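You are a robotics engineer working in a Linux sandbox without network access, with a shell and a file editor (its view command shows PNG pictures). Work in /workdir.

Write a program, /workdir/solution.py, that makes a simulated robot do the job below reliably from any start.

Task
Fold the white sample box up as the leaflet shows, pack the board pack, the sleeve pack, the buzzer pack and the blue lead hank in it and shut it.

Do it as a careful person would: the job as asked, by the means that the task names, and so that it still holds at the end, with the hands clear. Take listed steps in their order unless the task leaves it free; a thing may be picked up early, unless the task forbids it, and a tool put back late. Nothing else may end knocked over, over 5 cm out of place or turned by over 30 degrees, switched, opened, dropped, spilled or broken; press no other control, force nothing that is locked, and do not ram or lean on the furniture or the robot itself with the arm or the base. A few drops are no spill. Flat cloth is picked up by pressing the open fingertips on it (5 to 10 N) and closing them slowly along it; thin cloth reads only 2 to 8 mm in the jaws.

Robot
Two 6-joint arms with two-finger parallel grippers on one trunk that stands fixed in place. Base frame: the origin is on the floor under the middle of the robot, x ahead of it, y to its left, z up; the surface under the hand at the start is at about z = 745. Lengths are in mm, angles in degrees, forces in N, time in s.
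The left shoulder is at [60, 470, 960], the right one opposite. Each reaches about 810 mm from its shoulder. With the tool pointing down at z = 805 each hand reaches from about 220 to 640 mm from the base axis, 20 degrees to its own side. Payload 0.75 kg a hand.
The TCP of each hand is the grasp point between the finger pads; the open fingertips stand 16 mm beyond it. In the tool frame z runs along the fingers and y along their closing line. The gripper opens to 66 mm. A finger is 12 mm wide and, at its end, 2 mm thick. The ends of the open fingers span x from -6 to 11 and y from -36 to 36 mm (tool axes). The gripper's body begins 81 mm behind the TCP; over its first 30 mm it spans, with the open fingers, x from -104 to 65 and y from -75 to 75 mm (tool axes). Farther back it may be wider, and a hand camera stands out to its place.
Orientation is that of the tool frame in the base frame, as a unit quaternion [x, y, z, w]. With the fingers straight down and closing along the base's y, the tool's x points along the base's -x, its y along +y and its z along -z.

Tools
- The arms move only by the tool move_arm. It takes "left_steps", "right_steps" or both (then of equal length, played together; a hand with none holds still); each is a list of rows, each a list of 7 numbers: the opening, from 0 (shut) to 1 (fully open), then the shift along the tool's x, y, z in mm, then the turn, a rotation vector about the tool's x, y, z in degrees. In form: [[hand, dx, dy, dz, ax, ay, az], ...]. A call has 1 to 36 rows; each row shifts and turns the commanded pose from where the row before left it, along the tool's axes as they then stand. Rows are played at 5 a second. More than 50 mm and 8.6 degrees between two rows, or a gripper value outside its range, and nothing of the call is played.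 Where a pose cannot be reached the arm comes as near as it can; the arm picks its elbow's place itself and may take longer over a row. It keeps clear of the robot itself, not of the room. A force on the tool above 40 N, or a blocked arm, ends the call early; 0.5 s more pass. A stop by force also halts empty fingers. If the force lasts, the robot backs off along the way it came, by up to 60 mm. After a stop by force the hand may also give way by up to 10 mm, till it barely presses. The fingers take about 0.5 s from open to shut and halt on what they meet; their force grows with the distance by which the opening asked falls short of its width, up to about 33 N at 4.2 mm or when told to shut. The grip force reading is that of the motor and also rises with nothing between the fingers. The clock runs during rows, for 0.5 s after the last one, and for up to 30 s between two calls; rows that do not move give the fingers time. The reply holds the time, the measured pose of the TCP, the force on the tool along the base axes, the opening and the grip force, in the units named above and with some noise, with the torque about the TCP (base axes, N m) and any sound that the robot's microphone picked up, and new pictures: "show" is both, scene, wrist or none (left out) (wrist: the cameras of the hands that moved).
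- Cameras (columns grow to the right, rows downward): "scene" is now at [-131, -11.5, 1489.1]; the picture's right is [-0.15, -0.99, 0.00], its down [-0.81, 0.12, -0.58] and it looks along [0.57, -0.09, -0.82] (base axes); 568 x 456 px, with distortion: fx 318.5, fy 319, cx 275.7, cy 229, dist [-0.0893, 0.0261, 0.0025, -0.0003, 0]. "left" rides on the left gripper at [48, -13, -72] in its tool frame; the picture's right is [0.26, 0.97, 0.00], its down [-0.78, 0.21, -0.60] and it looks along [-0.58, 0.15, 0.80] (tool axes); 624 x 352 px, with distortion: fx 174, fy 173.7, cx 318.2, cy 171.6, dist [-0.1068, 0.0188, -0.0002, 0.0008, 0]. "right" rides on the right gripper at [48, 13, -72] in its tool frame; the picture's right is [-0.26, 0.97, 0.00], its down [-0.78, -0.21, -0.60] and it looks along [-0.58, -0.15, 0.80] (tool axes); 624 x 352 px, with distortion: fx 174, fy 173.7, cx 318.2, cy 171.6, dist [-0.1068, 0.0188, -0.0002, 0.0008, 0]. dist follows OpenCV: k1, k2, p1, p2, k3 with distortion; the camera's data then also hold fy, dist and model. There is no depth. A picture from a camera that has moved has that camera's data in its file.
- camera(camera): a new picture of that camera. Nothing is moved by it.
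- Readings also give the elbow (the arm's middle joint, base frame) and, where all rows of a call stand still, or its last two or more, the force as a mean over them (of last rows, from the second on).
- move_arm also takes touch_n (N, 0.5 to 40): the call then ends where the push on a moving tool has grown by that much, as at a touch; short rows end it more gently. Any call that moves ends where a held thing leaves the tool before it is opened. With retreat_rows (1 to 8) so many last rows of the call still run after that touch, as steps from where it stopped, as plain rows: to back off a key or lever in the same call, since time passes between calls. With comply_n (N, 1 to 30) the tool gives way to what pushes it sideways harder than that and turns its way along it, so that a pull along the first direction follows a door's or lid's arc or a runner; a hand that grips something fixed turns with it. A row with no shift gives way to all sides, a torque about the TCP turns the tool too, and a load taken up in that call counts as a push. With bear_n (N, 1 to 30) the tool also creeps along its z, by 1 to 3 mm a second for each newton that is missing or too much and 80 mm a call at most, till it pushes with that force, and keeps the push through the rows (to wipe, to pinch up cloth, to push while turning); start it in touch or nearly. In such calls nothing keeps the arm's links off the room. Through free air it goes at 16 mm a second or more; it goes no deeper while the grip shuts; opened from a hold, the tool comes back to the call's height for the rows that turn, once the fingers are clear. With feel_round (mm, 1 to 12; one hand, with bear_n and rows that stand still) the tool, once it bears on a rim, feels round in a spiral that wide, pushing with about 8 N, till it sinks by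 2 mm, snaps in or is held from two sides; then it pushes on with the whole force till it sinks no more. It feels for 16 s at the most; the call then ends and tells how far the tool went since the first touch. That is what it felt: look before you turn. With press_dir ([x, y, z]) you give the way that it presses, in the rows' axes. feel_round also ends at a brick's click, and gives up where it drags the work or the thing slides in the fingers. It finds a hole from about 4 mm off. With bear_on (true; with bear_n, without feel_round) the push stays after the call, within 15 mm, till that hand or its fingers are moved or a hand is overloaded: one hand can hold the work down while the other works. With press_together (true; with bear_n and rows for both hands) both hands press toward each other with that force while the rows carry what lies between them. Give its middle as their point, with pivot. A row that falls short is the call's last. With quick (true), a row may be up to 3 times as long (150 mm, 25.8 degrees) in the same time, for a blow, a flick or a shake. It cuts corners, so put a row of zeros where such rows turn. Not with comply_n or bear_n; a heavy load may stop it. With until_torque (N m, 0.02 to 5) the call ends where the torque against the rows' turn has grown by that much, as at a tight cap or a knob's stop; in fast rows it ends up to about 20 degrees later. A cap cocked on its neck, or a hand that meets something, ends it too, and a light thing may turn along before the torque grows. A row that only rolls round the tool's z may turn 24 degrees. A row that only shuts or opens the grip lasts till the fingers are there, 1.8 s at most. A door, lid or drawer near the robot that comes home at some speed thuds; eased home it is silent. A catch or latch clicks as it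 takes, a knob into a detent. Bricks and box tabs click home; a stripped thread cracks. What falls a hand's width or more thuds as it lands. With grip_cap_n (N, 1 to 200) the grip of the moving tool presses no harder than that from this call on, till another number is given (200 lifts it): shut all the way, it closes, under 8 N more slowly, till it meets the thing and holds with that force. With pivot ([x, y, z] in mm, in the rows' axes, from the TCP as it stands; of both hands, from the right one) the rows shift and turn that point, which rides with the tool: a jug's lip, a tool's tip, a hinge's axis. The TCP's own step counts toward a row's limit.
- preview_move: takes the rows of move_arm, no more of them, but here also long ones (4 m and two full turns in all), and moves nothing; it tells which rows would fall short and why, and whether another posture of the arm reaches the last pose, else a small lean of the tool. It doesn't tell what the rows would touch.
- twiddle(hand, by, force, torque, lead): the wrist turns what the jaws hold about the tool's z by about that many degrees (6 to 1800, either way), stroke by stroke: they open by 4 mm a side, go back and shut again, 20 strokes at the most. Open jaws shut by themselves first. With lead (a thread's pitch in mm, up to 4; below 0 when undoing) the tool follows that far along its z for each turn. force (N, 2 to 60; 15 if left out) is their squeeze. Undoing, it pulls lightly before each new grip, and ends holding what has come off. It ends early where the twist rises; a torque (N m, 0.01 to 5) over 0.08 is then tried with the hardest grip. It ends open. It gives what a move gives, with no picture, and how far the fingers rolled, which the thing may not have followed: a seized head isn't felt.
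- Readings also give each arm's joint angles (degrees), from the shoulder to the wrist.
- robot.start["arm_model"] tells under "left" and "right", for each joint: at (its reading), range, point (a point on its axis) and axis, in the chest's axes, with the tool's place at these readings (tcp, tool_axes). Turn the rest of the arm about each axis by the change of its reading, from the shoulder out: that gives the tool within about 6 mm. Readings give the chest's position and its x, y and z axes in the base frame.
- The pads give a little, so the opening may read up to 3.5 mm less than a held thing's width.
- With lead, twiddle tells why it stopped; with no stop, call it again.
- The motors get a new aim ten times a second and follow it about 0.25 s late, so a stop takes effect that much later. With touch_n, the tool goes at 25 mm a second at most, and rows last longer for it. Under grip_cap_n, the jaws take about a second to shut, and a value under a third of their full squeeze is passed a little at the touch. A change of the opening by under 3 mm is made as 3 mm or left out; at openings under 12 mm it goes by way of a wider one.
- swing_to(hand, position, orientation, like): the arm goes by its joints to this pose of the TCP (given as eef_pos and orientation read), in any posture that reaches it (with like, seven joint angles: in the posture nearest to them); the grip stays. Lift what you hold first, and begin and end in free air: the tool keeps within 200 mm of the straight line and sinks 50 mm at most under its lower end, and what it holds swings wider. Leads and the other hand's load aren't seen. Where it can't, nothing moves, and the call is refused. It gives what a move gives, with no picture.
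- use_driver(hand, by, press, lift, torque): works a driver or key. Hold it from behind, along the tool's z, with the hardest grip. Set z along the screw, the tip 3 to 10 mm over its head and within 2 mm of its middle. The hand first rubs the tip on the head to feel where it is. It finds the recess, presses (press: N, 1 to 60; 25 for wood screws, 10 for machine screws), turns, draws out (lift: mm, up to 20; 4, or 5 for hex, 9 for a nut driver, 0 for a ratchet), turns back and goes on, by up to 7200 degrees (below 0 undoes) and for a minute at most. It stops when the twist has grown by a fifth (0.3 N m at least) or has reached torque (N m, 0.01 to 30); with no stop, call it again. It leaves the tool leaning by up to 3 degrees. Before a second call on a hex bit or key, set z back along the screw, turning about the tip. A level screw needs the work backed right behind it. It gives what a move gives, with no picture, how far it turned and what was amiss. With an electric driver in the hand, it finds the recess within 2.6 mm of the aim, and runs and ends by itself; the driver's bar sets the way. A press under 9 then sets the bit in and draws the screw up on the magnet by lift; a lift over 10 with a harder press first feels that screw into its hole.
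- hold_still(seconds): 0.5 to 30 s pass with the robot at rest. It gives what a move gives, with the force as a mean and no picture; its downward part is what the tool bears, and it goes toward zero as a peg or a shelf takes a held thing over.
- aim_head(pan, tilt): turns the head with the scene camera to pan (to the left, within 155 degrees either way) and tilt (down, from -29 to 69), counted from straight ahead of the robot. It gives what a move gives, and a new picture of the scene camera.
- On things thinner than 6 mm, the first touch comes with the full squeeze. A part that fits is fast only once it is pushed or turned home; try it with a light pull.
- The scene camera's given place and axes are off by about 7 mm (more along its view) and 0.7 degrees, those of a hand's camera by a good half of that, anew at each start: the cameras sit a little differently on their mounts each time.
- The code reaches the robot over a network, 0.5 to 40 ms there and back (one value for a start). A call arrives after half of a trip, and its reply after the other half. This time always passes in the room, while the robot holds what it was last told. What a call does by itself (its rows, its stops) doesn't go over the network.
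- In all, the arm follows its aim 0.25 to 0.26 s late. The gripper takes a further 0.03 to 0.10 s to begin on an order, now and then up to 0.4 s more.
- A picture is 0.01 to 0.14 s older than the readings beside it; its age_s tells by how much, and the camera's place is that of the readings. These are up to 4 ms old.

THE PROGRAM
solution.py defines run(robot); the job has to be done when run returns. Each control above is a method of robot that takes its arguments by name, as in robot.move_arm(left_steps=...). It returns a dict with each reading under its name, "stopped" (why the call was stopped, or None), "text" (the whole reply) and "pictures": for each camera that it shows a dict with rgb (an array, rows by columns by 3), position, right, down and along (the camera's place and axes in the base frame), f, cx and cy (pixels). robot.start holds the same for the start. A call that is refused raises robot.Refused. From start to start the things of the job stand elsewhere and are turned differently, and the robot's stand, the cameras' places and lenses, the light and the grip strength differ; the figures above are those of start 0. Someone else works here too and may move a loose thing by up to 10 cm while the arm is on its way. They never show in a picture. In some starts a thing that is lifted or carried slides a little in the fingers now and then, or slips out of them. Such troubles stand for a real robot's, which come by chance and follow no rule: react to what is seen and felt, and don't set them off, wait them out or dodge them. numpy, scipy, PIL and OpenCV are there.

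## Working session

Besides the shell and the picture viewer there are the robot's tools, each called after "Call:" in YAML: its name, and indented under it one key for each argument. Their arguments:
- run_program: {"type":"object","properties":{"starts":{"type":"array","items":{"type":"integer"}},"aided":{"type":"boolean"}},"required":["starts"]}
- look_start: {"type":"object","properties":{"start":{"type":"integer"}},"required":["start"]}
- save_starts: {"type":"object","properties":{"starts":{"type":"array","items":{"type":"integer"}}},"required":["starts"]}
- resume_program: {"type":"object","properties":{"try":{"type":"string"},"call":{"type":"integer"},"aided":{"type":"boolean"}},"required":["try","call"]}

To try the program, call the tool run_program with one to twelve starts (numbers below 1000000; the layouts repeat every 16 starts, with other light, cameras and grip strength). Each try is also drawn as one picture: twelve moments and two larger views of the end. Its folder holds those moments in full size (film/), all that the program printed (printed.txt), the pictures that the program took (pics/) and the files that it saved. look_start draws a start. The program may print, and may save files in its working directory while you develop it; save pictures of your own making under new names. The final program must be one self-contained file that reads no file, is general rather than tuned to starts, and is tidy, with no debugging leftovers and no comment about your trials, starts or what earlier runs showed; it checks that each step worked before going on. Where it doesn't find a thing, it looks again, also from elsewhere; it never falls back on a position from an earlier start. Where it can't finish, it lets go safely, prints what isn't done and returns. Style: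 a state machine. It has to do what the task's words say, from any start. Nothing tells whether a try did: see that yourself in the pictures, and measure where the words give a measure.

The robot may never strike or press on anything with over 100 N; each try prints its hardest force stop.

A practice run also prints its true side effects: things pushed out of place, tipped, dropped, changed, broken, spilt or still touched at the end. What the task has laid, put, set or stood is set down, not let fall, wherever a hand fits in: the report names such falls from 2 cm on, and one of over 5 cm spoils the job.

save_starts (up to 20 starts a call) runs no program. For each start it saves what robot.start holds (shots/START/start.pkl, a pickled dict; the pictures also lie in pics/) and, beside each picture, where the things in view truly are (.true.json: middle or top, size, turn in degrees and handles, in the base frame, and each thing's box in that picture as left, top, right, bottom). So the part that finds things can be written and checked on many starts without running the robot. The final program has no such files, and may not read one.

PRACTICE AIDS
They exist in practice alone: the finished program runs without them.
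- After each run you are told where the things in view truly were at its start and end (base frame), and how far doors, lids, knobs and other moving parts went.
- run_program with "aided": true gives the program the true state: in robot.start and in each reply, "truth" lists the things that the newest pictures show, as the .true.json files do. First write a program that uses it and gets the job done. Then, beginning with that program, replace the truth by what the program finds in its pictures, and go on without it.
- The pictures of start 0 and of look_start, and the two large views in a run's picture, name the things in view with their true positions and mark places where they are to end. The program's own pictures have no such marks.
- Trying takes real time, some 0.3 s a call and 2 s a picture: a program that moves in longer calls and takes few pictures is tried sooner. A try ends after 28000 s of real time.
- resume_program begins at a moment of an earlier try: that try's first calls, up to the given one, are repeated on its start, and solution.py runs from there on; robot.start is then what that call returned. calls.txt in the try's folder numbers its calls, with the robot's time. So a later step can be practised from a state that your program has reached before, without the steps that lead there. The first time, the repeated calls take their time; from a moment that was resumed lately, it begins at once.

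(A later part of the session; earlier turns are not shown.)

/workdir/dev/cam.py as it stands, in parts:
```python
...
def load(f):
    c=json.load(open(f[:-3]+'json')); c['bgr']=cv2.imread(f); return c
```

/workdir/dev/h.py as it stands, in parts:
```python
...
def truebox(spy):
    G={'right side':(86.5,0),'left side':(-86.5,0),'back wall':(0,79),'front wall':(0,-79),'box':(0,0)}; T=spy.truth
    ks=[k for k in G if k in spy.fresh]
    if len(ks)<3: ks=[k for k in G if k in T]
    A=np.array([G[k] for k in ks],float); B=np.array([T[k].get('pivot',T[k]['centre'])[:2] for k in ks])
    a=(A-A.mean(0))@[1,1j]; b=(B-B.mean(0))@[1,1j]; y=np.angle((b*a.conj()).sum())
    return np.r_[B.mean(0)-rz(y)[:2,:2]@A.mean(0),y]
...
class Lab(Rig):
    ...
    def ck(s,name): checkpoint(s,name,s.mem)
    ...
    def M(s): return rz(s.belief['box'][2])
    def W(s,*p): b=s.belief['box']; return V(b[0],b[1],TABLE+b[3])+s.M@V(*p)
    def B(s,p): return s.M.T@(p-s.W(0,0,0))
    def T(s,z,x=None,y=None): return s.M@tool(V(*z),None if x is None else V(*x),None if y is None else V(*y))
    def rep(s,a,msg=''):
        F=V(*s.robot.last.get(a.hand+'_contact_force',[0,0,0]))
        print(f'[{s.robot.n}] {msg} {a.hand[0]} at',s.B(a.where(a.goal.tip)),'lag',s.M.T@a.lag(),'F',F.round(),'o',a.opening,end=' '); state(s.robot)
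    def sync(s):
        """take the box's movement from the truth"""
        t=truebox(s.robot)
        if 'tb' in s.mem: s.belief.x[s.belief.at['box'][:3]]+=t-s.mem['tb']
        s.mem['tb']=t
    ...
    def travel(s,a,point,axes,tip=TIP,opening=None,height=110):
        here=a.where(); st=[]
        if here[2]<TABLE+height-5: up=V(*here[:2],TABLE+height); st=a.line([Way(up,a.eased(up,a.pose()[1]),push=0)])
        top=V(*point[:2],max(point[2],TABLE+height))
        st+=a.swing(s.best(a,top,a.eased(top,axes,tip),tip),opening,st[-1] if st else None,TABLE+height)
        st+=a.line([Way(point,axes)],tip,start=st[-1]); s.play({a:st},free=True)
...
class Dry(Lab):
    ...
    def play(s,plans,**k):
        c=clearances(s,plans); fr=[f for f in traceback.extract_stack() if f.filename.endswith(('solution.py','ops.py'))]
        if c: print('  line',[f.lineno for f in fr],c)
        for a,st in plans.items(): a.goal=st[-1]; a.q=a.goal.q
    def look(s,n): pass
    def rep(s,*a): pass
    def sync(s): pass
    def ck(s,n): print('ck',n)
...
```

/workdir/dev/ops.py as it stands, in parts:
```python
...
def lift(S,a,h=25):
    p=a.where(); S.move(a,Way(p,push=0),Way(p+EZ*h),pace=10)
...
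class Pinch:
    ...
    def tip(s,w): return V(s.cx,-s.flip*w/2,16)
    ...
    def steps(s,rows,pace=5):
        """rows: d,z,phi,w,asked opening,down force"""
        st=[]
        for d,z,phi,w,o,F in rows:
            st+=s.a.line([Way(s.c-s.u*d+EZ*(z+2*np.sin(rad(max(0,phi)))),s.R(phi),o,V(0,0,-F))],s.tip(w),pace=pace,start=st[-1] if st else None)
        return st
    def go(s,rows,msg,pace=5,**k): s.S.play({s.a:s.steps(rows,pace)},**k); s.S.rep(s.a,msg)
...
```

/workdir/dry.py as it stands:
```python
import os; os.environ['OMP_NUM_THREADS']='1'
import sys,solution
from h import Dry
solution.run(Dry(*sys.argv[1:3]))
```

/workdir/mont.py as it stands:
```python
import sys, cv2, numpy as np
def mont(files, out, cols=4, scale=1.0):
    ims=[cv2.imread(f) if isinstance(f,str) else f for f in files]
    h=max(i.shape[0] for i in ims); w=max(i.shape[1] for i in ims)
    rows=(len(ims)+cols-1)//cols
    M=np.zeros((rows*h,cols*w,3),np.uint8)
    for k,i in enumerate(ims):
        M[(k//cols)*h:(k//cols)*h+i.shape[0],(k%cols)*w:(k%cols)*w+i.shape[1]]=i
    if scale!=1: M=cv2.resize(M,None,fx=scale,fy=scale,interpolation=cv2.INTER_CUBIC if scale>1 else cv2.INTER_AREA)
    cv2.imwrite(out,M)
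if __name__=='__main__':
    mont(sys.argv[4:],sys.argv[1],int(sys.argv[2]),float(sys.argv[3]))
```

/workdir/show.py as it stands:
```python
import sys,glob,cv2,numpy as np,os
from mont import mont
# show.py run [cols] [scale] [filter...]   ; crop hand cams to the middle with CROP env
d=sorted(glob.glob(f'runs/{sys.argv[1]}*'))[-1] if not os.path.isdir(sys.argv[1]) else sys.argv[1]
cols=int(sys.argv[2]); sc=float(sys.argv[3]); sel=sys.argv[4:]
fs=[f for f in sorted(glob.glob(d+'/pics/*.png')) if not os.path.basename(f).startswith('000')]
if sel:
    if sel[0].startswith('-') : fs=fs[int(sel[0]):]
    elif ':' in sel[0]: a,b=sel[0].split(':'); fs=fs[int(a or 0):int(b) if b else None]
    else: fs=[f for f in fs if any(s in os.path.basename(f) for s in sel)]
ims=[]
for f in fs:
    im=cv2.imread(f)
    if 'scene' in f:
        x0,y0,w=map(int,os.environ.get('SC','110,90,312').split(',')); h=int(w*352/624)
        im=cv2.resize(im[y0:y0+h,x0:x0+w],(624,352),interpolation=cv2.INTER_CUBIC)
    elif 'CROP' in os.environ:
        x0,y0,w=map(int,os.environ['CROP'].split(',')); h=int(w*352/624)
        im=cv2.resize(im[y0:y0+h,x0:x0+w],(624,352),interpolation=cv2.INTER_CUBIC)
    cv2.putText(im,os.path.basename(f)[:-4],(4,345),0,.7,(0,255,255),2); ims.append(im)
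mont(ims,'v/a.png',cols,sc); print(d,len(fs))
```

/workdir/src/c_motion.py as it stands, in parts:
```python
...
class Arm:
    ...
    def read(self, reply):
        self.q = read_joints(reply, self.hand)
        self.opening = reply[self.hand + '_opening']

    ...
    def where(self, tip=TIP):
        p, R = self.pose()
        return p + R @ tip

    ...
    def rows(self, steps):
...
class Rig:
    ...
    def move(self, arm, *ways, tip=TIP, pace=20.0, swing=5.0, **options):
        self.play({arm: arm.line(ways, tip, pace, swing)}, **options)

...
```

Call:
resume_program:
  try: "012_start9"
  call: 25
  aided: true

```text
start 9: the program ran to its end; ended at 133 s after 41 calls; force stops 0; side effects: none; picture: runs/023_start9/film.png
truly, at the start (base frame, mm): white sample box middle [397.0, 111.0, 746.0], turned 10.0 degrees; board pack middle [413.0, -224.0, 755.0], turned -66.0 degrees; white sample box inside top [397.0, 112.0, 748.0], turned 10.0 degrees; sleeve pack middle [294.0, -170.0, 754.0], turned -55.0 degrees; buzzer pack middle [607.0, -235.0, 754.0], turned 80.0 degrees; blue lead hank middle [438.0, -137.0, 755.0], turned 149.0 degrees; white sample box left side middle [287.0, 90.0, 746.0], turned to -0.0 degrees (shut 90.0, open 0.0); white sample box left front ear middle [306.0, -13.0, 746.0], turned to -0.0 degrees (shut 90.0, open 0.0); white sample box left back ear middle [268.0, 193.0, 746.0], turned to 0.0 degrees (shut 90.0, open 0.0); white sample box front wall middle [416.0, 8.0, 746.0], turned to -0.0 degrees (shut 90.0, open 0.0); white sample box wall top middle [421.0, -21.0, 746.0], turned to -0.0 degrees (shut 90.0, open 0.0); white sample box inner wall middle [426.0, -49.0, 746.0], turned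 to -0.0 degrees (shut 90.0, open 0.0); white sample box back wall middle [378.0, 214.0, 746.0], turned to -0.0 degrees (shut 90.0, open 0.0); white sample box right side middle [507.0, 131.0, 746.0], turned to -0.0 degrees (shut 90.0, open 0.0); white sample box left lid wing middle [260.0, 296.0, 746.0], turned to 0.0 degrees (shut 90.0, open 0.0); white sample box right front ear middle [526.0, 28.0, 746.0], turned to -0.0 degrees (shut 90.0, open 0.0)
truly, at the end (base frame, mm): white sample box middle [408.0, 109.0, 746.0], turned 12.0 degrees; board pack middle [413.0, -224.0, 755.0], turned -66.0 degrees; white sample box inside top [407.0, 111.0, 748.0], turned 12.0 degrees; sleeve pack middle [294.0, -170.0, 754.0], turned -55.0 degrees; buzzer pack middle [607.0, -235.0, 754.0], turned 80.0 degrees; blue lead hank middle [438.0, -137.0, 755.0], turned 149.0 degrees; white sample box right side middle [517.0, 133.0, 747.0], turned to 0.2 degrees (shut 90.0, open 0.0); white sample box right back ear middle [495.0, 235.0, 747.0], turned to 0.4 degrees (shut 90.0, open 0.0); white sample box right front ear middle [540.0, 30.0, 747.0], turned to 0.3 degrees (shut 90.0, open 0.0); white sample box back wall middle [386.0, 211.0, 747.0], turned to 0.0 degrees (shut 90.0, open 0.0); white sample box front wall middle [430.0, 6.0, 747.0], turned to 0.1 degrees (shut 90.0, open 0.0); white sample box wall top middle [436.0, -22.0, 747.0], turned to -0.0 degrees (shut 90.0, open 0.0); white sample box inner wall middle [442.0, -50.0, 747.0], turned to -0.0 degrees (shut 90.0, open 0.0); white sample box left side middle [302.0, 86.0, 760.0], turned to 31.2 degrees (shut 90.0, open 0.0); white sample box right lid wing middle [463.0, 333.0, 747.0], turned to 0.1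 degrees (shut 90.0, open 0.0); leaflet middle [725.0, 61.0, 878.0], turned -87.0 degrees
truly, parts that move: white sample box left side turns from 90 (shut) to 0 (open) degrees: -0 at the start, -0 to 66.8 on the way, 31.2 at the end; white sample box left front ear turns from 90 (shut) to 0 (open) degrees: -0 at the start, -0 to -0 on the way, 0 at the end; white sample box left back ear turns from 90 (shut) to 0 (open) degrees: 0 at the start, 0 to 0.7 on the way, 0.6 at the end; white sample box front wall turns from 90 (shut) to 0 (open) degrees: -0 at the start, -0 to 0.2 on the way, 0.1 at the end; white sample box wall top turns from 90 (shut) to 0 (open) degrees: -0 at the start, -0.1 to -0 on the way, -0 at the end; white sample box inner wall turns from 90 (shut) to 0 (open) degrees: -0 at the start, -0 to -0 on the way, -0 at the end; white sample box back wall turns from 90 (shut) to 0 (open) degrees: -0 at the start, -0 to 0.2 on the way, 0 at the end; white sample box right side turns from 90 (shut) to 0 (open) degrees: -0 at the start, -0 to 0.2 on the way, 0.2 at the end
 o 64.0 | box [401.0, 111.0, 746.0] 9.0 0 ls=22.4 lbe=0.7 lw=1.4
[41] phi 24 l at [-71.5  12.2   4.1] lag [ 3.5 -2.2 -0.3] F [-14.  13.  24.] o 62.2 | box [401.0, 111.0, 746.0] 10.0 0 ls=37.5 lbe=0.7 lw=1.4
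[42] phi 36 l at [-69.8  10.4   5.3] lag [ 1.8 -0.4 -1.1] F [-15.  14.  28.] o 59.4 | box [403.0, 110.0, 746.0] 10.0 0 ls=52.9 lbe=0.7 lw=1.4
[43] phi 48 l at [-68.2   8.8   6.6] lag [ 0.2  1.2 -2.1] F [-19.  14.  30.] o 56.6 | box [405.0, 109.0, 746.0] 11.0 0 ls=66.8 lbe=0.7 lw=1.4
[46] free l at [-68.7  10.3  63.1] lag [ 0.7 -0.3 -0.1] F [  8. -11.  -4.] o 65.9 | box [405.0, 110.0, 746.0] 10.0 0 ls=31.6 lbe=0.7 lw=1.4
== checkpoint a: call 47 t=100.4
[49] edge l at [73.9 12.5  6.3] lag [-3.9 -2.5  0.7] F [ 21. -10.  -4.] o 65.9 | box [405.0, 110.0, 746.0] 10.0 0 ls=31.6 lbe?=0.7 lw?=1.4
[50] seat l at [73.  12.6  1.4] lag [-3.  -2.6  1.6] F [15. -8. 21.] o 65.7 | box [405.0, 110.0, 746.0] 10.0 0 ls=31.6 lbe?=0.7 lw?=1.4
[51] squeeze l at [72.  12.7  1.3] lag [-2.  -2.7  1.7] F [11. -6. 20.] o 63.7 | box [405.0, 110.0, 746.0] 10.0 0 ls=31.6 lbe?=0.7 lw?=1.4
[52] phi 20 l at [62.6 15.9 -0.9] lag [ 7.4 -5.9  4.6] F [ 3. -4.  4.] o 40.7 | box [404.0, 112.0, 746.0] 11.0 0 ls=31.4 lbe?=0.7 lw?=1.4
[53] phi 40 l at [ 61.7  17.5 -11.9] lag [ 8.3 -7.5 16.1] F [ 0. -2.  9.] o 13.7 | box [409.0, 114.0, 746.0] 11.0 0 ls=31.4 lbe=0.7 lw?=1.4
[54] phi 55 l at [ 59.6  18.1 -18.7] lag [10.4 -8.1 23.3] F [ 2. -1.  9.] o 0.0 | box [410.0, 114.0, 746.0] 11.0 0 ls=31.4 lbe=0.7 lw?=1.4
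[56] again l at [67.2 10.8  1.5] lag [ 0.8 -0.8  1.5] F [ 9. -6. 23.] o 65.8 | box [408.0, 107.0, 746.0] 12.0 0 ls=31.3 lbe?=0.7 lw?=1.4
[58] squeeze l at [69.4 10.9  1.5] lag [-1.4 -0.9  1.5] F [13. -9. 21.] o 64.7 | box [408.0, 107.0, 746.0] 12.0 0 ls=31.3 lbe?=0.7 lw?=1.4
[59] phi 12 l at [60.9 12.5  1.1] lag [ 7.1 -2.5  2.3] F [ 6. -7.  8.] o 44.7 | box [408.0, 109.0, 746.0] 12.0 0 ls=31.2 lbe?=0.7 lw?=1.4
[60] phi 24 l at [59.7 14.8 -2.5] lag [ 8.3 -4.8  6.3] F [ 5. -8.  5.] o 17.9 | box [412.0, 112.0, 746.0] 12.0 0 ls=31.2 lbe=0.6 lw?=1.4
[61] phi 36 l at [70.6 14.4  2.3] lag [-2.6 -4.4  1.8] F [ 7. -3. 15.] o 16.0 | box [412.0, 112.0, 746.0] 12.0 0 ls=31.2 lbe=0.6 lw?=1.4
[62] phi 48 l at [70.4 14.1  2.3] lag [-2.4 -4.1  2.2] F [ 2.  3. 21.] o 15.4 | box [412.0, 112.0, 746.0] 12.0 0 ls=31.2 lbe=0.6 lw?=1.4
[65] free l at [68.8 10.7 61.6] lag [-0.8 -0.7  1.4] F [-14.   9.   2.] o 65.9 | box [408.0, 109.0, 746.0] 12.0 0 ls=31.2 lbe?=0.6 lw?=1.4 rbe=0.4
== checkpoint b: call 66 t=132.6
```

```bash
cd /workdir && head -16 runs/023_start9/printed.txt | cut -c1-200; python3 show.py 023 3 0.8
```

```text
resumed /workdir/runs/012_start9/ck.pkl calib
== checkpoint parked: call 28 t=67.0
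[30] edge l at [-77.4   9.9   6.4] lag [7.4 0.1 0.6] F [-8.  3. 10.] o 65.9 | box [397.0, 111.0, 746.0] 10.0 0 
[31] seat l at [-76.8  12.    2.2] lag [ 6.8 -2.   0.8] F [-2. -5. 16.] o 65.9 | box [397.0, 111.0, 746.0] 10.0 0 
[32] squeeze l at [-74.7  13.    2.6] lag [ 4.7 -3.   0.4] F [ 2. -9. 19.] o 61.3 | box [397.0, 112.0, 746.0] 10.0 0 
[33] phi 20 l at [-68.6  14.6  -0.8] lag [-1.4 -4.6  4.5] F [-2.  4. 13.] o 44.0 | box [395.0, 112.0, 746.0] 10.0 0 ls=5.7
[34] phi 40 l at [-68.1  16.8 -11.7] lag [-1.9 -6.8 15.9] F [-5.  5.  7.] o 14.4 | box [389.0, 112.0, 746.0] 10.0 0 ls=5.7
[35] phi 55 l at [-68.3  15.7 -15.3] lag [-1.7 -5.7 19.9] F [-12.   9.   7.] o 0.0 | box [389.0, 111.0, 746.0] 10.0 0 ls=5.7
[37] again l at [-68.2  11.7   2.4] lag [ 0.2 -1.7  0.6] F [ 10. -14.  17.] o 65.9 | box [401.0, 111.0, 746.0] 10.0 0 ls=6.3 lbe=0.7 lw=1.4
[39] squeeze l at [-70.9  12.1   2.3] lag [ 2.9 -2.1  0.7] F [  5. -10.  19.] o 65.2 | box [401.0, 111.0, 746.0] 9.0 0 ls=6.4 lbe=0.7 lw=1.4
[40] phi 12 l at [-71.4  12.3   3.1] lag [ 3.4 -2.3  0.3] F [-10.   8.  22.] o 64.0 | box [401.0, 111.0, 746.0] 9.0 0 ls=22.4 lbe=0.7 lw=1.4
[41] phi 24 l at [-71.5  12.2   4.1] lag [ 3.5 -2.2 -0.3] F [-14.  13.  24.] o 62.2 | box [401.0, 111.0, 746.0] 10.0 0 ls=37.5 lbe=0.7 lw=1.4
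[42] phi 36 l at [-69.8  10.4   5.3] lag [ 1.8 -0.4 -1.1] F [-15.  14.  28.] o 59.4 | box [403.0, 110.0, 746.0] 10.0 0 ls=52.9 lbe=0.7 lw=1.4
[43] phi 48 l at [-68.2   8.8   6.6] lag [ 0.2  1.2 -2.1] F [-19.  14.  30.] o 56.6 | box [405.0, 109.0, 746.0] 11.0 0 ls=66.8 lbe=0.7 lw=1.4
[46] free l at [-68.7  10.3  63.1] lag [ 0.7 -0.3 -0.1] F [  8. -11.  -4.] o 65.9 | box [405.0, 110.0, 746.0] 10.0 0 ls=31.6 lbe=0.7 lw=1.4
== checkpoint a: call 47 t=100.4
runs/023_start9 11
```

View /workdir/v/a.png

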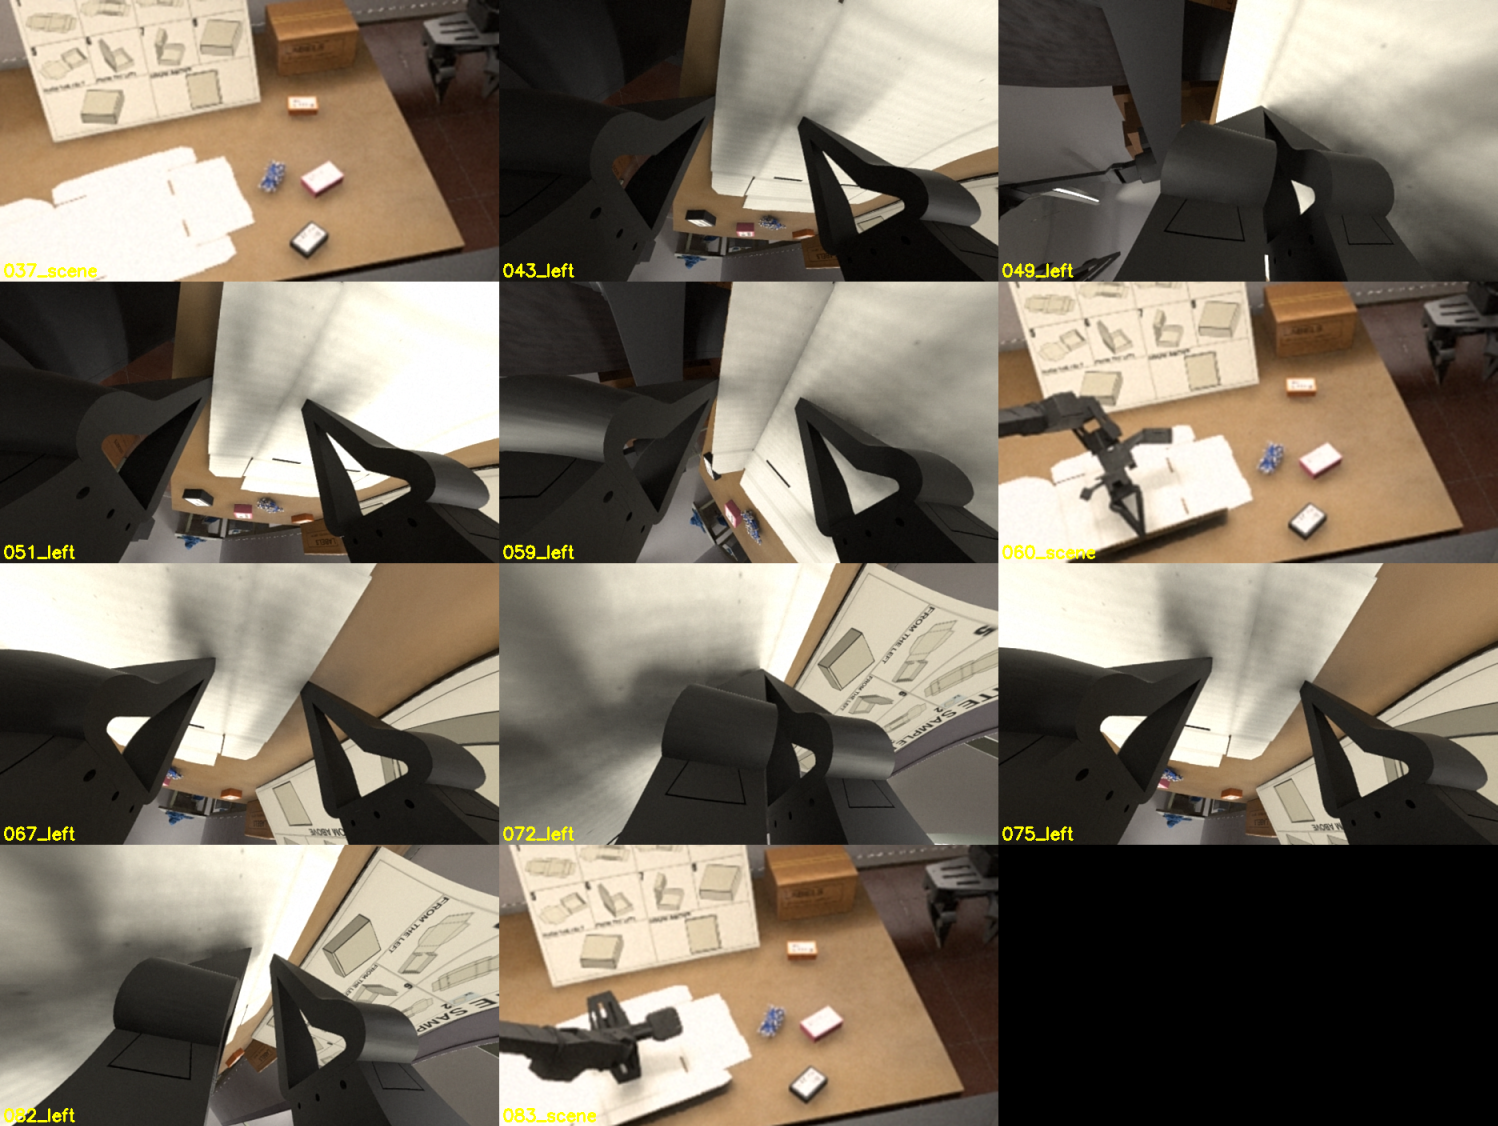

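```bash
cd /workdir && cp solution.py dev/exp23.py && sed -i "s/'o',a.opening,end=' ')/'o',a.opening,s.robot.last.get(a.hand+'_gripper_force'),end=' ')/" dev/h.py && cat > solution.py <<'E'
import sys; sys.path.insert(0,'/workdir/dev')
from ops import *
def attempt(S,a,c,u,r,be,flip,N,F,roll,top=10):
    print('--',c,'be',be,'N',N,'F',F,'roll',roll)
    P=Pinch(S,a,c,u,r,be,flip); d=66-r-5
    S.travel(a,P.c-P.u*d+EZ*12,P.R(roll),tip=P.tip(66),opening=66,height=10 if norm(a.where()-P.c)<50 else 70)
    P.go([(d,0,roll,66,66,0),(d,0,roll,66,66,F)],'seat',pace=4,grip_cap_n=N)
    P.go([(d,0,roll,63,0,F)]+[(d,0,roll,61,0,F)]*5,'squeeze',grip_cap_n=N)
    w=a.opening
    P.go([(d,0,roll,w,0,F)]*2,'squeeze')
    P.go([(d,0,p,w,0,F) for p in np.linspace(roll,top,4)[1:]],f'phi')
    P.go([(d,0,top,66,66,F/2),(d,12,0,66,66,0)],'free'); S.sync()
@guard
def run(S):
    L,R,b=S.left,S.right,S.belief; W=S.W
    for N,F,roll in ((8,16,-2.4),(8,16,-3.5),(12,20,-3),(5,14,-3.5)):
        attempt(S,L,(86.5,10),(1,0),51.5,.15,1,N,F,roll)
    for N,F,roll in ((8,16,-2.4),(8,16,-3.5),(12,20,-3),(5,14,-3.5)):
        attempt(S,L,(-86.5,10),(-1,0),51.5,.15,-1,N,F,roll)
E
python3 dry.py 023 parked | sort | uniq | head -20
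```

```text
-- (-86.5, 10) be 0.15 N 12 F 20 roll -3
-- (-86.5, 10) be 0.15 N 5 F 14 roll -3.5
-- (-86.5, 10) be 0.15 N 8 F 16 roll -2.4
-- (-86.5, 10) be 0.15 N 8 F 16 roll -3.5
-- (86.5, 10) be 0.15 N 12 F 20 roll -3
-- (86.5, 10) be 0.15 N 5 F 14 roll -3.5
-- (86.5, 10) be 0.15 N 8 F 16 roll -2.4
-- (86.5, 10) be 0.15 N 8 F 16 roll -3.5
```

Call:
resume_program:
  try: "023_start9"
  call: 28
  aided: true

```text
start 9: the program ran to its end; ended at 104 s after 26 calls; force stops 0; side effects: kit box is still touched; picture: runs/024_start9/film.png
truly, at the start (base frame, mm): white sample box middle [397.0, 111.0, 746.0], turned 10.0 degrees; board pack middle [413.0, -224.0, 755.0], turned -66.0 degrees; white sample box inside top [397.0, 112.0, 748.0], turned 10.0 degrees; sleeve pack middle [294.0, -170.0, 754.0], turned -55.0 degrees; buzzer pack middle [607.0, -235.0, 754.0], turned 80.0 degrees; blue lead hank middle [438.0, -137.0, 755.0], turned 149.0 degrees; white sample box left side middle [287.0, 90.0, 746.0], turned to -0.0 degrees (shut 90.0, open 0.0); white sample box left front ear middle [306.0, -13.0, 746.0], turned to -0.0 degrees (shut 90.0, open 0.0); white sample box left back ear middle [268.0, 193.0, 746.0], turned to 0.0 degrees (shut 90.0, open 0.0); white sample box front wall middle [416.0, 8.0, 746.0], turned to -0.0 degrees (shut 90.0, open 0.0); white sample box wall top middle [421.0, -21.0, 746.0], turned to -0.0 degrees (shut 90.0, open 0.0); white sample box inner wall middle [426.0, -49.0, 746.0], turned to -0.0 degrees (shut 90.0, open 0.0); white sample box back wall middle [378.0, 214.0, 746.0], turned to -0.0 degrees (shut 90.0, open 0.0); white sample box right side middle [507.0, 131.0, 746.0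], turned to -0.0 degrees (shut 90.0, open 0.0); white sample box left lid wing middle [260.0, 296.0, 746.0], turned to 0.0 degrees (shut 90.0, open 0.0); white sample box right front ear middle [526.0, 28.0, 746.0], turned to -0.0 degrees (shut 90.0, open 0.0)
truly, at the end (base frame, mm): white sample box middle [372.0, 115.0, 746.0], turned 12.0 degrees; board pack middle [413.0, -224.0, 755.0], turned -66.0 degrees; white sample box inside top [372.0, 116.0, 748.0], turned 12.0 degrees; sleeve pack middle [294.0, -170.0, 754.0], turned -55.0 degrees; buzzer pack middle [607.0, -235.0, 754.0], turned 80.0 degrees; blue lead hank middle [438.0, -137.0, 755.0], turned 149.0 degrees; white sample box left side middle [262.0, 91.0, 747.0], turned to 0.2 degrees (shut 90.0, open 0.0); white sample box left back ear middle [241.0, 193.0, 747.0], turned to 0.3 degrees (shut 90.0, open 0.0); white sample box left front ear middle [284.0, -11.0, 747.0], turned to 0.2 degrees (shut 90.0, open 0.0); white sample box back wall middle [350.0, 217.0, 746.0], turned to 0.0 degrees (shut 90.0, open 0.0); white sample box front wall middle [394.0, 12.0, 747.0], turned to 0.0 degrees (shut 90.0, open 0.0); white sample box wall top middle [400.0, -16.0, 747.0], turned to -0.0 degrees (shut 90.0, open 0.0); white sample box left lid wing middle [229.0, 296.0, 747.0], turned to -0.0 degrees (shut 90.0, open 0.0); white sample box inner wall middle [406.0, -44.0, 747.0], turned to -0.0 degrees (shut 90.0, open 0.0); white sample box right side middle [482.0, 138.0, 747.0], turned to 0.1 degrees (shut 90.0, open 0.0); white sample box lid middle [329.0, 314.0, 747.0], turned to -0.0 degrees (shut 90.0, open 0.0)
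truly, parts that move: white sample box left side turns from 90 (shut) to 0 (open) degrees: -0 at the start, -0 to 0.2 on the way, 0.2 at the end; white sample box left front ear turns from 90 (shut) to 0 (open) degrees: -0 at the start, -0 to 0.2 on the way, 0.2 at the end; white sample box left back ear turns from 90 (shut) to 0 (open) degrees: 0 at the start, 0 to 0.3 on the way, 0.3 at the end; white sample box front wall turns from 90 (shut) to 0 (open) degrees: -0 at the start, -0 to 0.3 on the way, 0 at the end; white sample box wall top turns from 90 (shut) to 0 (open) degrees: -0 at the start, -0 to -0 on the way, -0 at the end; white sample box inner wall turns from 90 (shut) to 0 (open) degrees: -0 at the start, -0 to -0 on the way, -0 at the end; white sample box back wall turns from 90 (shut) to 0 (open) degrees: -0 at the start, -0 to 0.1 on the way, 0 at the end; white sample box right side turns from 90 (shut) to 0 (open) degrees: -0 at the start, -0 to 14 on the way, 0.1 at the end
4.   9.9  1.1] lag [3.  0.1 1.9] F [-8.  4. 19.] o 63.8 7.7 | box [398.0, 111.0, 746.0] 10.0 0 
[33] phi l at [72.6 11.9  2.1] lag [ 4.4 -1.9  1.3] F [ 13. -11.   4.] o 63.0 4.7 | box [397.0, 112.0, 746.0] 11.0 0 rs=14.0
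[34] free l at [76.7 11.  14. ] lag [ 0.3 -1.   1. ] F [-15.   9.   4.] o 65.9 0.2 | box [396.0, 113.0, 746.0] 11.0 0 
-- (86.5, 10) be 0.15 N 8 F 16 roll -3.5
[36] seat l at [78.3 11.1  2.2] lag [-1.3 -1.1  0.8] F [ 8. -7. 20.] o 65.5 0.0 | box [396.0, 113.0, 746.0] 11.0 0 
[37] squeeze l at [81.2 11.7  1.6] lag [-4.2 -1.7  1.4] F [ 4. -2. 17.] o 58.2 5.7 | box [398.0, 113.0, 746.0] 11.0 0 
[38] squeeze l at [82.5 11.7  1.6] lag [-5.5 -1.7  1.4] F [13. -6. 18.] o 58.0 4.8 | box [398.0, 113.0, 746.0] 11.0 0 
[39] phi l at [75.8 14.5  1.9] lag [ 1.2 -4.5  1.4] F [14. -8.  6.] o 54.0 7.3 | box [392.0, 114.0, 746.0] 12.0 0 rs=12.9
[40] free l at [77.4 10.2 15.1] lag [-0.4 -0.2 -0.1] F [-14.   9.   3.] o 65.9 0.0 | box [388.0, 113.0, 746.0] 11.0 0 
-- (86.5, 10) be 0.15 N 12 F 20 roll -3
[42] seat l at [79.  10.9  1.4] lag [-2.  -0.9  1.6] F [10. -9. 24.] o 65.5 0.1 | box [388.0, 113.0, 746.0] 11.0 0 
[43] squeeze l at [80.5 11.7  1.2] lag [-3.5 -1.7  1.8] F [13. -8. 24.] o 57.7 9.6 | box [391.0, 114.0, 746.0] 11.0 0 
[44] squeeze l at [81.9 11.8  1.3] lag [-4.9 -1.8  1.7] F [ 20. -12.  21.] o 57.5 10.2 | box [391.0, 114.0, 746.0] 11.0 0 
[45] phi l at [75.5 16.6  1.9] lag [ 1.5 -6.6  1.5] F [15. -9.  8.] o 54.3 9.5 | box [383.0, 116.0, 746.0] 13.0 0 rs=12.6
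[46] free l at [78.2 10.  14.8] lag [-1.2  0.   0.2] F [-14.   8.   3.] o 65.9 0.1 | box [381.0, 114.0, 746.0] 12.0 0 
-- (86.5, 10) be 0.15 N 5 F 14 roll -3.5
[48] seat l at [78.6 11.2  2.2] lag [-1.6 -1.2  0.8] F [ 9. -7. 18.] o 65.5 0.0 | box [381.0, 114.0, 746.0] 12.0 0 
[49] squeeze l at [81.3 11.6  1.7] lag [-4.3 -1.6  1.3] F [14. -8. 17.] o 58.9 4.7 | box [382.0, 114.0, 746.0] 12.0 0 
[50] squeeze l at [82.2 11.6  1.6] lag [-5.2 -1.6  1.4] F [13. -7. 17.] o 58.7 4.3 | box [382.0, 114.0, 746.0] 12.0 0 
[51] phi l at [74.8 15.5  1.9] lag [ 2.2 -5.5  1.5] F [12. -9.  4.] o 53.3 0.1 | box [375.0, 116.0, 746.0] 13.0 0 rs=5.0
[52] free l at [76.6 11.8 15.3] lag [ 0.4 -1.8 -0.3] F [-13.   9.   2.] o 65.9 0.1 | box [372.0, 115.0, 746.0] 12.0 0 
-- (-86.5, 10) be 0.15 N 8 F 16 roll -2.4
TROUBLE a move ended early: row 4 (row 4: the arm would meet the robot's body; short by 16.0 mm and 3.0 degrees)
[('h.py', 179), ('solution.py', 19), ('solution.py', 7), ('ops.py', 69), ('c_motion.py', 152)]
```

```bash
cd /workdir && head -6 runs/024_start9/printed.txt | cut -c1-200; grep -n "PLAY\|frict" dev/arm.py | head; python3 - <<'E'
import pickle
s=pickle.load(open('/workdir/shots/9/start.pkl','rb'))
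print(s.keys()); print(s['arm_model'])
E
```

```text
resumed /workdir/runs/023_start9/ck.pkl parked
-- (86.5, 10) be 0.15 N 8 F 16 roll -2.4
[30] seat l at [72.6  9.8  1.1] lag [4.4 0.2 1.9] F [ 5. -5. 22.] o 65.5 0.1 | box [397.0, 111.0, 746.0] 10.0 0 
[31] squeeze l at [75.4  9.8  1. ] lag [1.6 0.2 2. ] F [ 8. -5. 20.] o 63.8 7.1 | box [398.0, 111.0, 746.0] 10.0 0 
[32] squeeze l at [74.   9.9  1.1] lag [3.  0.1 1.9] F [-8.  4. 19.] o 63.8 7.7 | box [398.0, 111.0, 746.0] 10.0 0 
[33] phi l at [72.6 11.9  2.1] lag [ 4.4 -1.9  1.3] F [ 13. -11.   4.] o 63.0 4.7 | box [397.0, 112.0, 746.0] 11.0 0 rs=14.0
dict_keys(['stopped', 'text', 'time', 'left_eef_pos', 'left_orientation', 'left_contact_force', 'left_wrist_torque', 'left_opening', 'left_gripper_force', 'left_joint angles', 'left_elbow', 'right_eef_pos', 'right_orientation', 'right_contact_force', 'right_wrist_torque', 'right_opening', 'right_gripper_force', 'right_joint angles', 'right_elbow', 'chest position', 'chest axes', 'head pan, tilt', 'pictures', 'arm_model'])
{'left': {'at': [61.51, 25.04, 0.0, 51.31, -0.05, 104.41, 61.32], 'range': [[-175.0, 175.0], [-104.0, 70.0], [0.0, 0.0], [2.0, 178.0], [-175.0, 175.0], [-105.0, 126.0], [-175.0, 175.0]], 'point': [[60.0, 470.0, -48.0], [60.0, 470.0, 0.0], [60.0, 470.0, 0.0], [146.3, 311.0, 246.6], [239.0, 140.2, 293.8], [285.4, 54.8, 317.4], [284.8, 56.0, 212.7]], 'axis': [[0.0, 0.0, -1.0], [0.8789, 0.477, 0.0], [0.0, 0.0, 0.0], [0.8789, 0.477, 0.0], [-0.4635, 0.8541, -0.236], [0.8788, 0.4772, 0.0009], [0.0055, -0.0121, 0.9999]], 'slides': [False, False, False, False, False, False, False], 'tcp': [284.3, 57.2, 117.7], 'tool_axes': [[-1.0, 0.0023, 0.0047], [0.0024, 0.9999, 0.012], [-0.0047, 0.0121, -0.9999]]}, 'right': {'at': [35.7, 5.93, 0.0, 82.0, 0.09, 92.71, 35.51],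 'range': [[-175.0, 175.0], [-104.0, 70.0], [0.0, 0.0], [2.0, 178.0], [-175.0, 175.0], [-105.0, 126.0], [-175.0, 175.0]], 'point': [[60.0, -470.0, -48.1], [60.0, -470.0, 0.0], [60.0, -470.0, 0.0], [133.3, -417.4, 292.2], [295.6, -300.7, 299.5], [376.7, -242.4, 303.1], [375.7, -243.0, 198.4]], 'axis': [[0.0, 0.0, 1.0], [-0.5836, 0.8121, 0.0], [0.0, 0.0, 0.0], [-0.5836, 0.8121, 0.0], [0.8115, 0.5832, 0.0362], [-0.5836, 0.812, 0.0015], [-0.0099, -0.0053, -0.9999]], 'slides': [False, False, False, False, False, False, False], 'tcp': [374.8, -243.5, 103.4], 'tool_axes': [[-1.0, -0.0027, 0.0091], [-0.0027, 1.0, -0.0052], [-0.0091, -0.0053, -0.9999]]}}
```

```bash
cd /workdir && cat >> dev/ops.py <<'E'
    def rebase(s,d):
        p=s.a.where(s.tip(s.a.opening)); e=p+s.u*d-s.c; e[2]=0; s.c=s.c+e; return e
def fold(S,a,c,u,r,be,flip,N=8,F=22,over=130,wait=20,top=55,top2=50):
    P=Pinch(S,a,c,u,r,be,flip); d=66-r
    S.travel(a,P.c-P.u*(d-6)+EZ*16,P.R(-6),tip=P.tip(66),opening=66,height=70)
    P.go([(d-6,3,-6,66,66,0),(d-6,3,-6,66,66,4),(d+4,3,-5,66,66,3)],'edge',pace=4,grip_cap_n=N)
    P.rebase(d)
    P.go([(d,0,-2.6,66,66,6),(d,0,-2.6,66,66,F)]+[(d,0,-2.6,64,0,F)]*6,'squeeze')
    d=a.opening-r; print('d',d,'moved',S.M.T@P.rebase(d))
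    P.go([(d,0,p,P.w(d,p),0,F) for p in (0,3,6,10,15)],'phi15')
    P.go([(d,0,p,P.w(d,p),0,F) for p in np.linspace(20,top,8)],'top',pace=8)
    w=a.opening; d=min(np.arange(0,30,.2),key=lambda d:abs(P.w(d,top)-w)); th=top+deg(np.arcsin(d*np.sin(rad(top))/r)); print('d',d,'theta',th,'moved',S.M.T@P.rebase(d))
    th0=rad(.5*th); h=r*np.sin(th0); d2=66-r*np.cos(th0)-4
    P.go([(d,0,top,66,66,F),(d,0,top,66,66,4),(d-4,4,top,66,66,0),(d-4,6,0,66,66,0),(d2,5,0,66,66,0),(d2,0,0,66,66,0),(d2,0,0,66,66,F)],'again',pace=8)
    d=d2; rows=[]
    for p in np.linspace(0,top2,13):
        w=max(P.w(d,p,h),d*np.cos(rad(p))+r*np.cos(rad(over-top2))); rows.append((d,0,p,w,w-4,F))
    P.go(rows[:1]*3,'squeeze'); P.go(rows[:7],'half'); P.go(rows[7:],'top2')
    w1=d*np.cos(rad(top2))+r*np.cos(rad(over-top2))+1.5
    P.go([(d,0,top2,x,x,F) for x in np.linspace(w-4,w1,6)]+[(d,0,top2,w1,w1,F)]*3,'over',show='wrist')
    S.robot.hold_still(seconds=wait); S.rep(a,'held')
    P.go([(d,0,top2,x,x,F) for x in np.linspace(w1,60,6)]+[(d,0,top2,60,60,4),(d,4,top2,60,60,0),(d,8,0,60,60,0),(d,65,0,60,60,0)],'free',pace=15); S.look('scene'); S.sync()
E
cat > solution.py <<'E'
import sys; sys.path.insert(0,'/workdir/dev')
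from ops import *
@guard
def run(S):
    L,R,b=S.left,S.right,S.belief; W=S.W
    fold(S,L,(-86.5,-10),(-1,0),51.5,.15,-1); S.set(ls=80); S.ck('a')
    fold(S,L,(86.5,10),(1,0),51.5,.15,1); S.set(rs=80); S.ck('sides')
E
sed -i 's/for a,st in plans.items(): a.goal=st\[-1\]; a.q=a.goal.q/for a,st in plans.items(): a.goal=st[-1]; a.q=a.goal.q; a.opening=min(66,2*abs(a.goal.tip[1])) or a.goal.opening/' dev/h.py
python3 dry.py 023 parked | sort | uniq | head -20
```

```text
  line [6, 90, 69] {'l rail-floor': 13, 'l rail-table': 14}
  line [6, 92, 69] {'l rail-floor': 13, 'l rail-table': 14}
  line [7, 90, 69] {'l rail-floor': 13, 'l rail-table': 14}
  line [7, 92, 69] {'l rail-floor': 13, 'l rail-table': 14}
ck a
ck sides
d 12.5 moved [-2.  0.  0.]
d 12.5 moved [2. 0. 0.]
d 12.600000000000001 theta 66.5611637106855 moved [ 0.1 -0.   0. ]
d 12.600000000000001 theta 66.5611637106855 moved [-0.1 -0.   0. ]
```

Call:
resume_program:
  try: "023_start9"
  call: 28
  aided: true

```text
start 9: the program ran to its end; ended at 89 s after 9 calls; force stops 1, the hardest at 40 N; side effects: kit box is still touched; picture: runs/025_start9/film.png
truly, at the start (base frame, mm): white sample box middle [397.0, 111.0, 746.0], turned 10.0 degrees; board pack middle [413.0, -224.0, 755.0], turned -66.0 degrees; white sample box inside top [397.0, 112.0, 748.0], turned 10.0 degrees; sleeve pack middle [294.0, -170.0, 754.0], turned -55.0 degrees; buzzer pack middle [607.0, -235.0, 754.0], turned 80.0 degrees; blue lead hank middle [438.0, -137.0, 755.0], turned 149.0 degrees; white sample box left side middle [287.0, 90.0, 746.0], turned to -0.0 degrees (shut 90.0, open 0.0); white sample box left front ear middle [306.0, -13.0, 746.0], turned to -0.0 degrees (shut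 90.0, open 0.0); white sample box left back ear middle [268.0, 193.0, 746.0], turned to 0.0 degrees (shut 90.0, open 0.0); white sample box front wall middle [416.0, 8.0, 746.0], turned to -0.0 degrees (shut 90.0, open 0.0); white sample box wall top middle [421.0, -21.0, 746.0], turned to -0.0 degrees (shut 90.0, open 0.0); white sample box inner wall middle [426.0, -49.0, 746.0], turned to -0.0 degrees (shut 90.0, open 0.0); white sample box back wall middle [378.0, 214.0, 746.0], turned to -0.0 degrees (shut 90.0, open 0.0); white sample box right side middle [507.0, 131.0, 746.0], turned to -0.0 degrees (shut 90.0, open 0.0); white sample box left lid wing middle [260.0, 296.0, 746.0], turned to 0.0 degrees (shut 90.0, open 0.0); white sample box right front ear middle [526.0, 28.0, 746.0], turned to -0.0 degrees (shut 90.0, open 0.0)
truly, at the end (base frame, mm): white sample box middle [383.0, 112.0, 746.0], turned 9.0 degrees; board pack middle [413.0, -224.0, 755.0], turned -66.0 degrees; white sample box inside top [382.0, 114.0, 748.0], turned 9.0 degrees; sleeve pack middle [294.0, -170.0, 754.0], turned -55.0 degrees; buzzer pack middle [607.0, -235.0, 754.0], turned 80.0 degrees; blue lead hank middle [438.0, -137.0, 755.0], turned 149.0 degrees; white sample box left side middle [272.0, 95.0, 747.0], turned to 2.2 degrees (shut 90.0, open 0.0); white sample box left front ear middle [288.0, -8.0, 748.0], turned to 0.5 degrees (shut 90.0, open 0.0); white sample box front wall middle [398.0, 9.0, 747.0], turned to 0.4 degrees (shut 90.0, open 0.0); white sample box left back ear middle [256.0, 199.0, 748.0], turned to 0.1 degrees (shut 90.0, open 0.0); white sample box back wall middle [367.0, 216.0, 747.0], turned to 0.1 degrees (shut 90.0, open 0.0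); white sample box wall top middle [403.0, -20.0, 747.0], turned to 0.0 degrees (shut 90.0, open 0.0); white sample box inner wall middle [407.0, -48.0, 747.0], turned to -0.0 degrees (shut 90.0, open 0.0); white sample box right side middle [493.0, 129.0, 747.0], turned to 0.4 degrees (shut 90.0, open 0.0); white sample box right front ear middle [509.0, 26.0, 747.0], turned to 0.7 degrees (shut 90.0, open 0.0); white sample box right back ear middle [477.0, 232.0, 747.0], turned to 0.2 degrees (shut 90.0, open 0.0)
truly, parts that move: white sample box left side turns from 90 (shut) to 0 (open) degrees: -0 at the start, -0 to 2.2 on the way, 2.2 at the end; white sample box left front ear turns from 90 (shut) to 0 (open) degrees: -0 at the start, -0 to 0.5 on the way, 0.5 at the end; white sample box left back ear turns from 90 (shut) to 0 (open) degrees: 0 at the start, 0 to 0.1 on the way, 0.1 at the end; white sample box front wall turns from 90 (shut) to 0 (open) degrees: -0 at the start, -0 to 0.6 on the way, 0.4 at the end; white sample box wall top turns from 90 (shut) to 0 (open) degrees: -0 at the start, -0 to -0 on the way, 0 at the end; white sample box inner wall turns from 90 (shut) to 0 (open) degrees: -0 at the start, -0 to -0 on the way, -0 at the end; white sample box back wall turns from 90 (shut) to 0 (open) degrees: -0 at the start, -0 to 0.2 on the way, 0.1 at the end; white sample box right side turns from 90 (shut) to 0 (open) degrees: -0 at the start, -0 to 0.4 on the way, 0.4 at the end
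resumed /workdir/runs/023_start9/ck.pkl parked
[30] edge l at [-78.2 -10.3   4.9] lag [10.2  0.3  1.1] F [-13.  10.  11.] o 65.9 0.4 | box [397.0, 111.0, 746.0] 10.0 0 
[31] squeeze l at [-79.1  -6.6   2.4] lag [ 0.9 -3.6  0.6] F [ 4. -5. 23.] o 59.6 5.0 | box [394.0, 112.0, 746.0] 10.0 0 
d 8.100000000000001 moved [3.3 3.6 0. ]
[32] phi15 l at [-79.   -3.    1.7] lag [-2.3 -3.7  1.8] F [-2.  3. 19.] o 51.2 0.0 | box [392.0, 114.0, 746.0] 10.0 0 ls=2.0
[33] top l at [-73.2  -1.2 -15.5] lag [-8.1 -5.5 20.2] F [-11.  10.  16.] o 8.7 5.0 | box [387.0, 113.0, 747.0] 10.0 0 ls=2.1 rs=0.4
d 0.0 theta 55.0 moved [1.9 4.7 0. ]
[34] again l at [-72.    0.3   2.5] lag [ 0.7 -2.2  0.5] F [ 11. -19.  23.] o 65.9 0.2 | box [382.0, 113.0, 746.0] 9.0 0 lfe=0.5 fw=0.6 rs=0.4 rfe=0.7
[35] squeeze l at [-73.5   0.4   2.5] lag [ 2.3 -2.3  0.5] F [  6. -12.  22.] o 65.0 5.1 | box [382.0, 113.0, 746.0] 9.0 0 lfe=0.5 fw=0.6 rs=0.4 rfe=0.7
[36] half l at [-69.7   2.5   1.4] lag [-1.5 -4.4  2.4] F [-8. 11. 25.] o 50.7 0.1 | box [381.0, 114.0, 746.0] 9.0 0 ls=2.1 lfe=0.5 fw=0.5 rs=0.4 rfe=0.7
TROUBLE a move ended early: stopped in row 6 (left hand): the force on the tool passed its limit at 40 N (the readings are from after the stop); the commanded pose is now the measured one
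[('h.py', 179), ('solution.py', 6), ('ops.py', 88), ('ops.py', 69), ('c_motion.py', 152)]
```

```bash
cd /workdir && cp solution.py dev/exp25.py && cat > solution.py <<'E'
import sys; sys.path.insert(0,'/workdir/dev')
from ops import *
def brief(S,a,k): return f"({S.robot.truth[k]['now']:.1f} {a.opening} {S.robot.last['left_gripper_force']})"
def attempt(S,a,c,u,r,be,flip,N,F,roll,top=9):
    k='right side' if c[0]>0 else 'left side'
    P=Pinch(S,a,c,u,r,be,flip); d=66-r-4; out=[]
    def go(rows,**o): S.play({a:P.steps(rows,5)},**o); out.append(brief(S,a,k))
    S.travel(a,P.c-P.u*d+EZ*12,P.R(roll),tip=P.tip(66),opening=66,height=10 if norm(a.where()-P.c)<50 else 70)
    go([(d,0,roll,66,66,0),(d,0,roll,66,66,F)]+[(d,0,roll,62,0,F)]*9,grip_cap_n=N)
    w=a.opening; P.rebase(d); p0=S.B(a.where(P.tip(w))); b0=truebox(S.robot)
    go([(d,0,p,w,0,F) for p in np.linspace(roll,top,4)[1:]])
    for t in (.5,.5,1,2,2): S.robot.last=r_=S.robot.hold_still(seconds=t); a.read(r_); out.append(brief(S,a,k))
    print(c[0],'N',N,'F',F,'roll',roll,*out,'tip',S.B(a.where(P.tip(a.opening)))-p0,'box',(truebox(S.robot)-b0)[:2])
    go([(d,0,top,66,66,F/2),(d,12,0,66,66,0)]); S.sync()
@guard
def run(S):
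    L,R,b=S.left,S.right,S.belief; W=S.W
    for c,u,f in (((-86.5,-20),(-1,0),-1),((86.5,10),(1,0),1)):
      for N,F,roll in ((3,14,-2.6),(5,14,-2.6),(8,14,-2.6),(12,16,-2.6)):
        attempt(S,L,c,u,51.5,.15,f,N,F,roll)
    # friction of the fingertips on the floor
    for F in (6,16):
        S.travel(L,S.W(0,0,12),S.T((0,0,-1),y=(1,0,0)),opening=66,height=30); S.move(L,Way(S.W(0,0,3)),Way(push=V(0,0,-F)),pace=4); out=[]
        for i in range(5): S.move(L,Way(opening=0),grip_cap_n=(3,4,6,8,12)[i]); out.append((L.opening,S.robot.last['left_gripper_force']))
        print('floor F',F,out); lift(S,L)
E
python3 - <<'E'
import re
s=open('/workdir/dev/h.py').read()
print(s.count('def rep'))
E
```

```text
2
```

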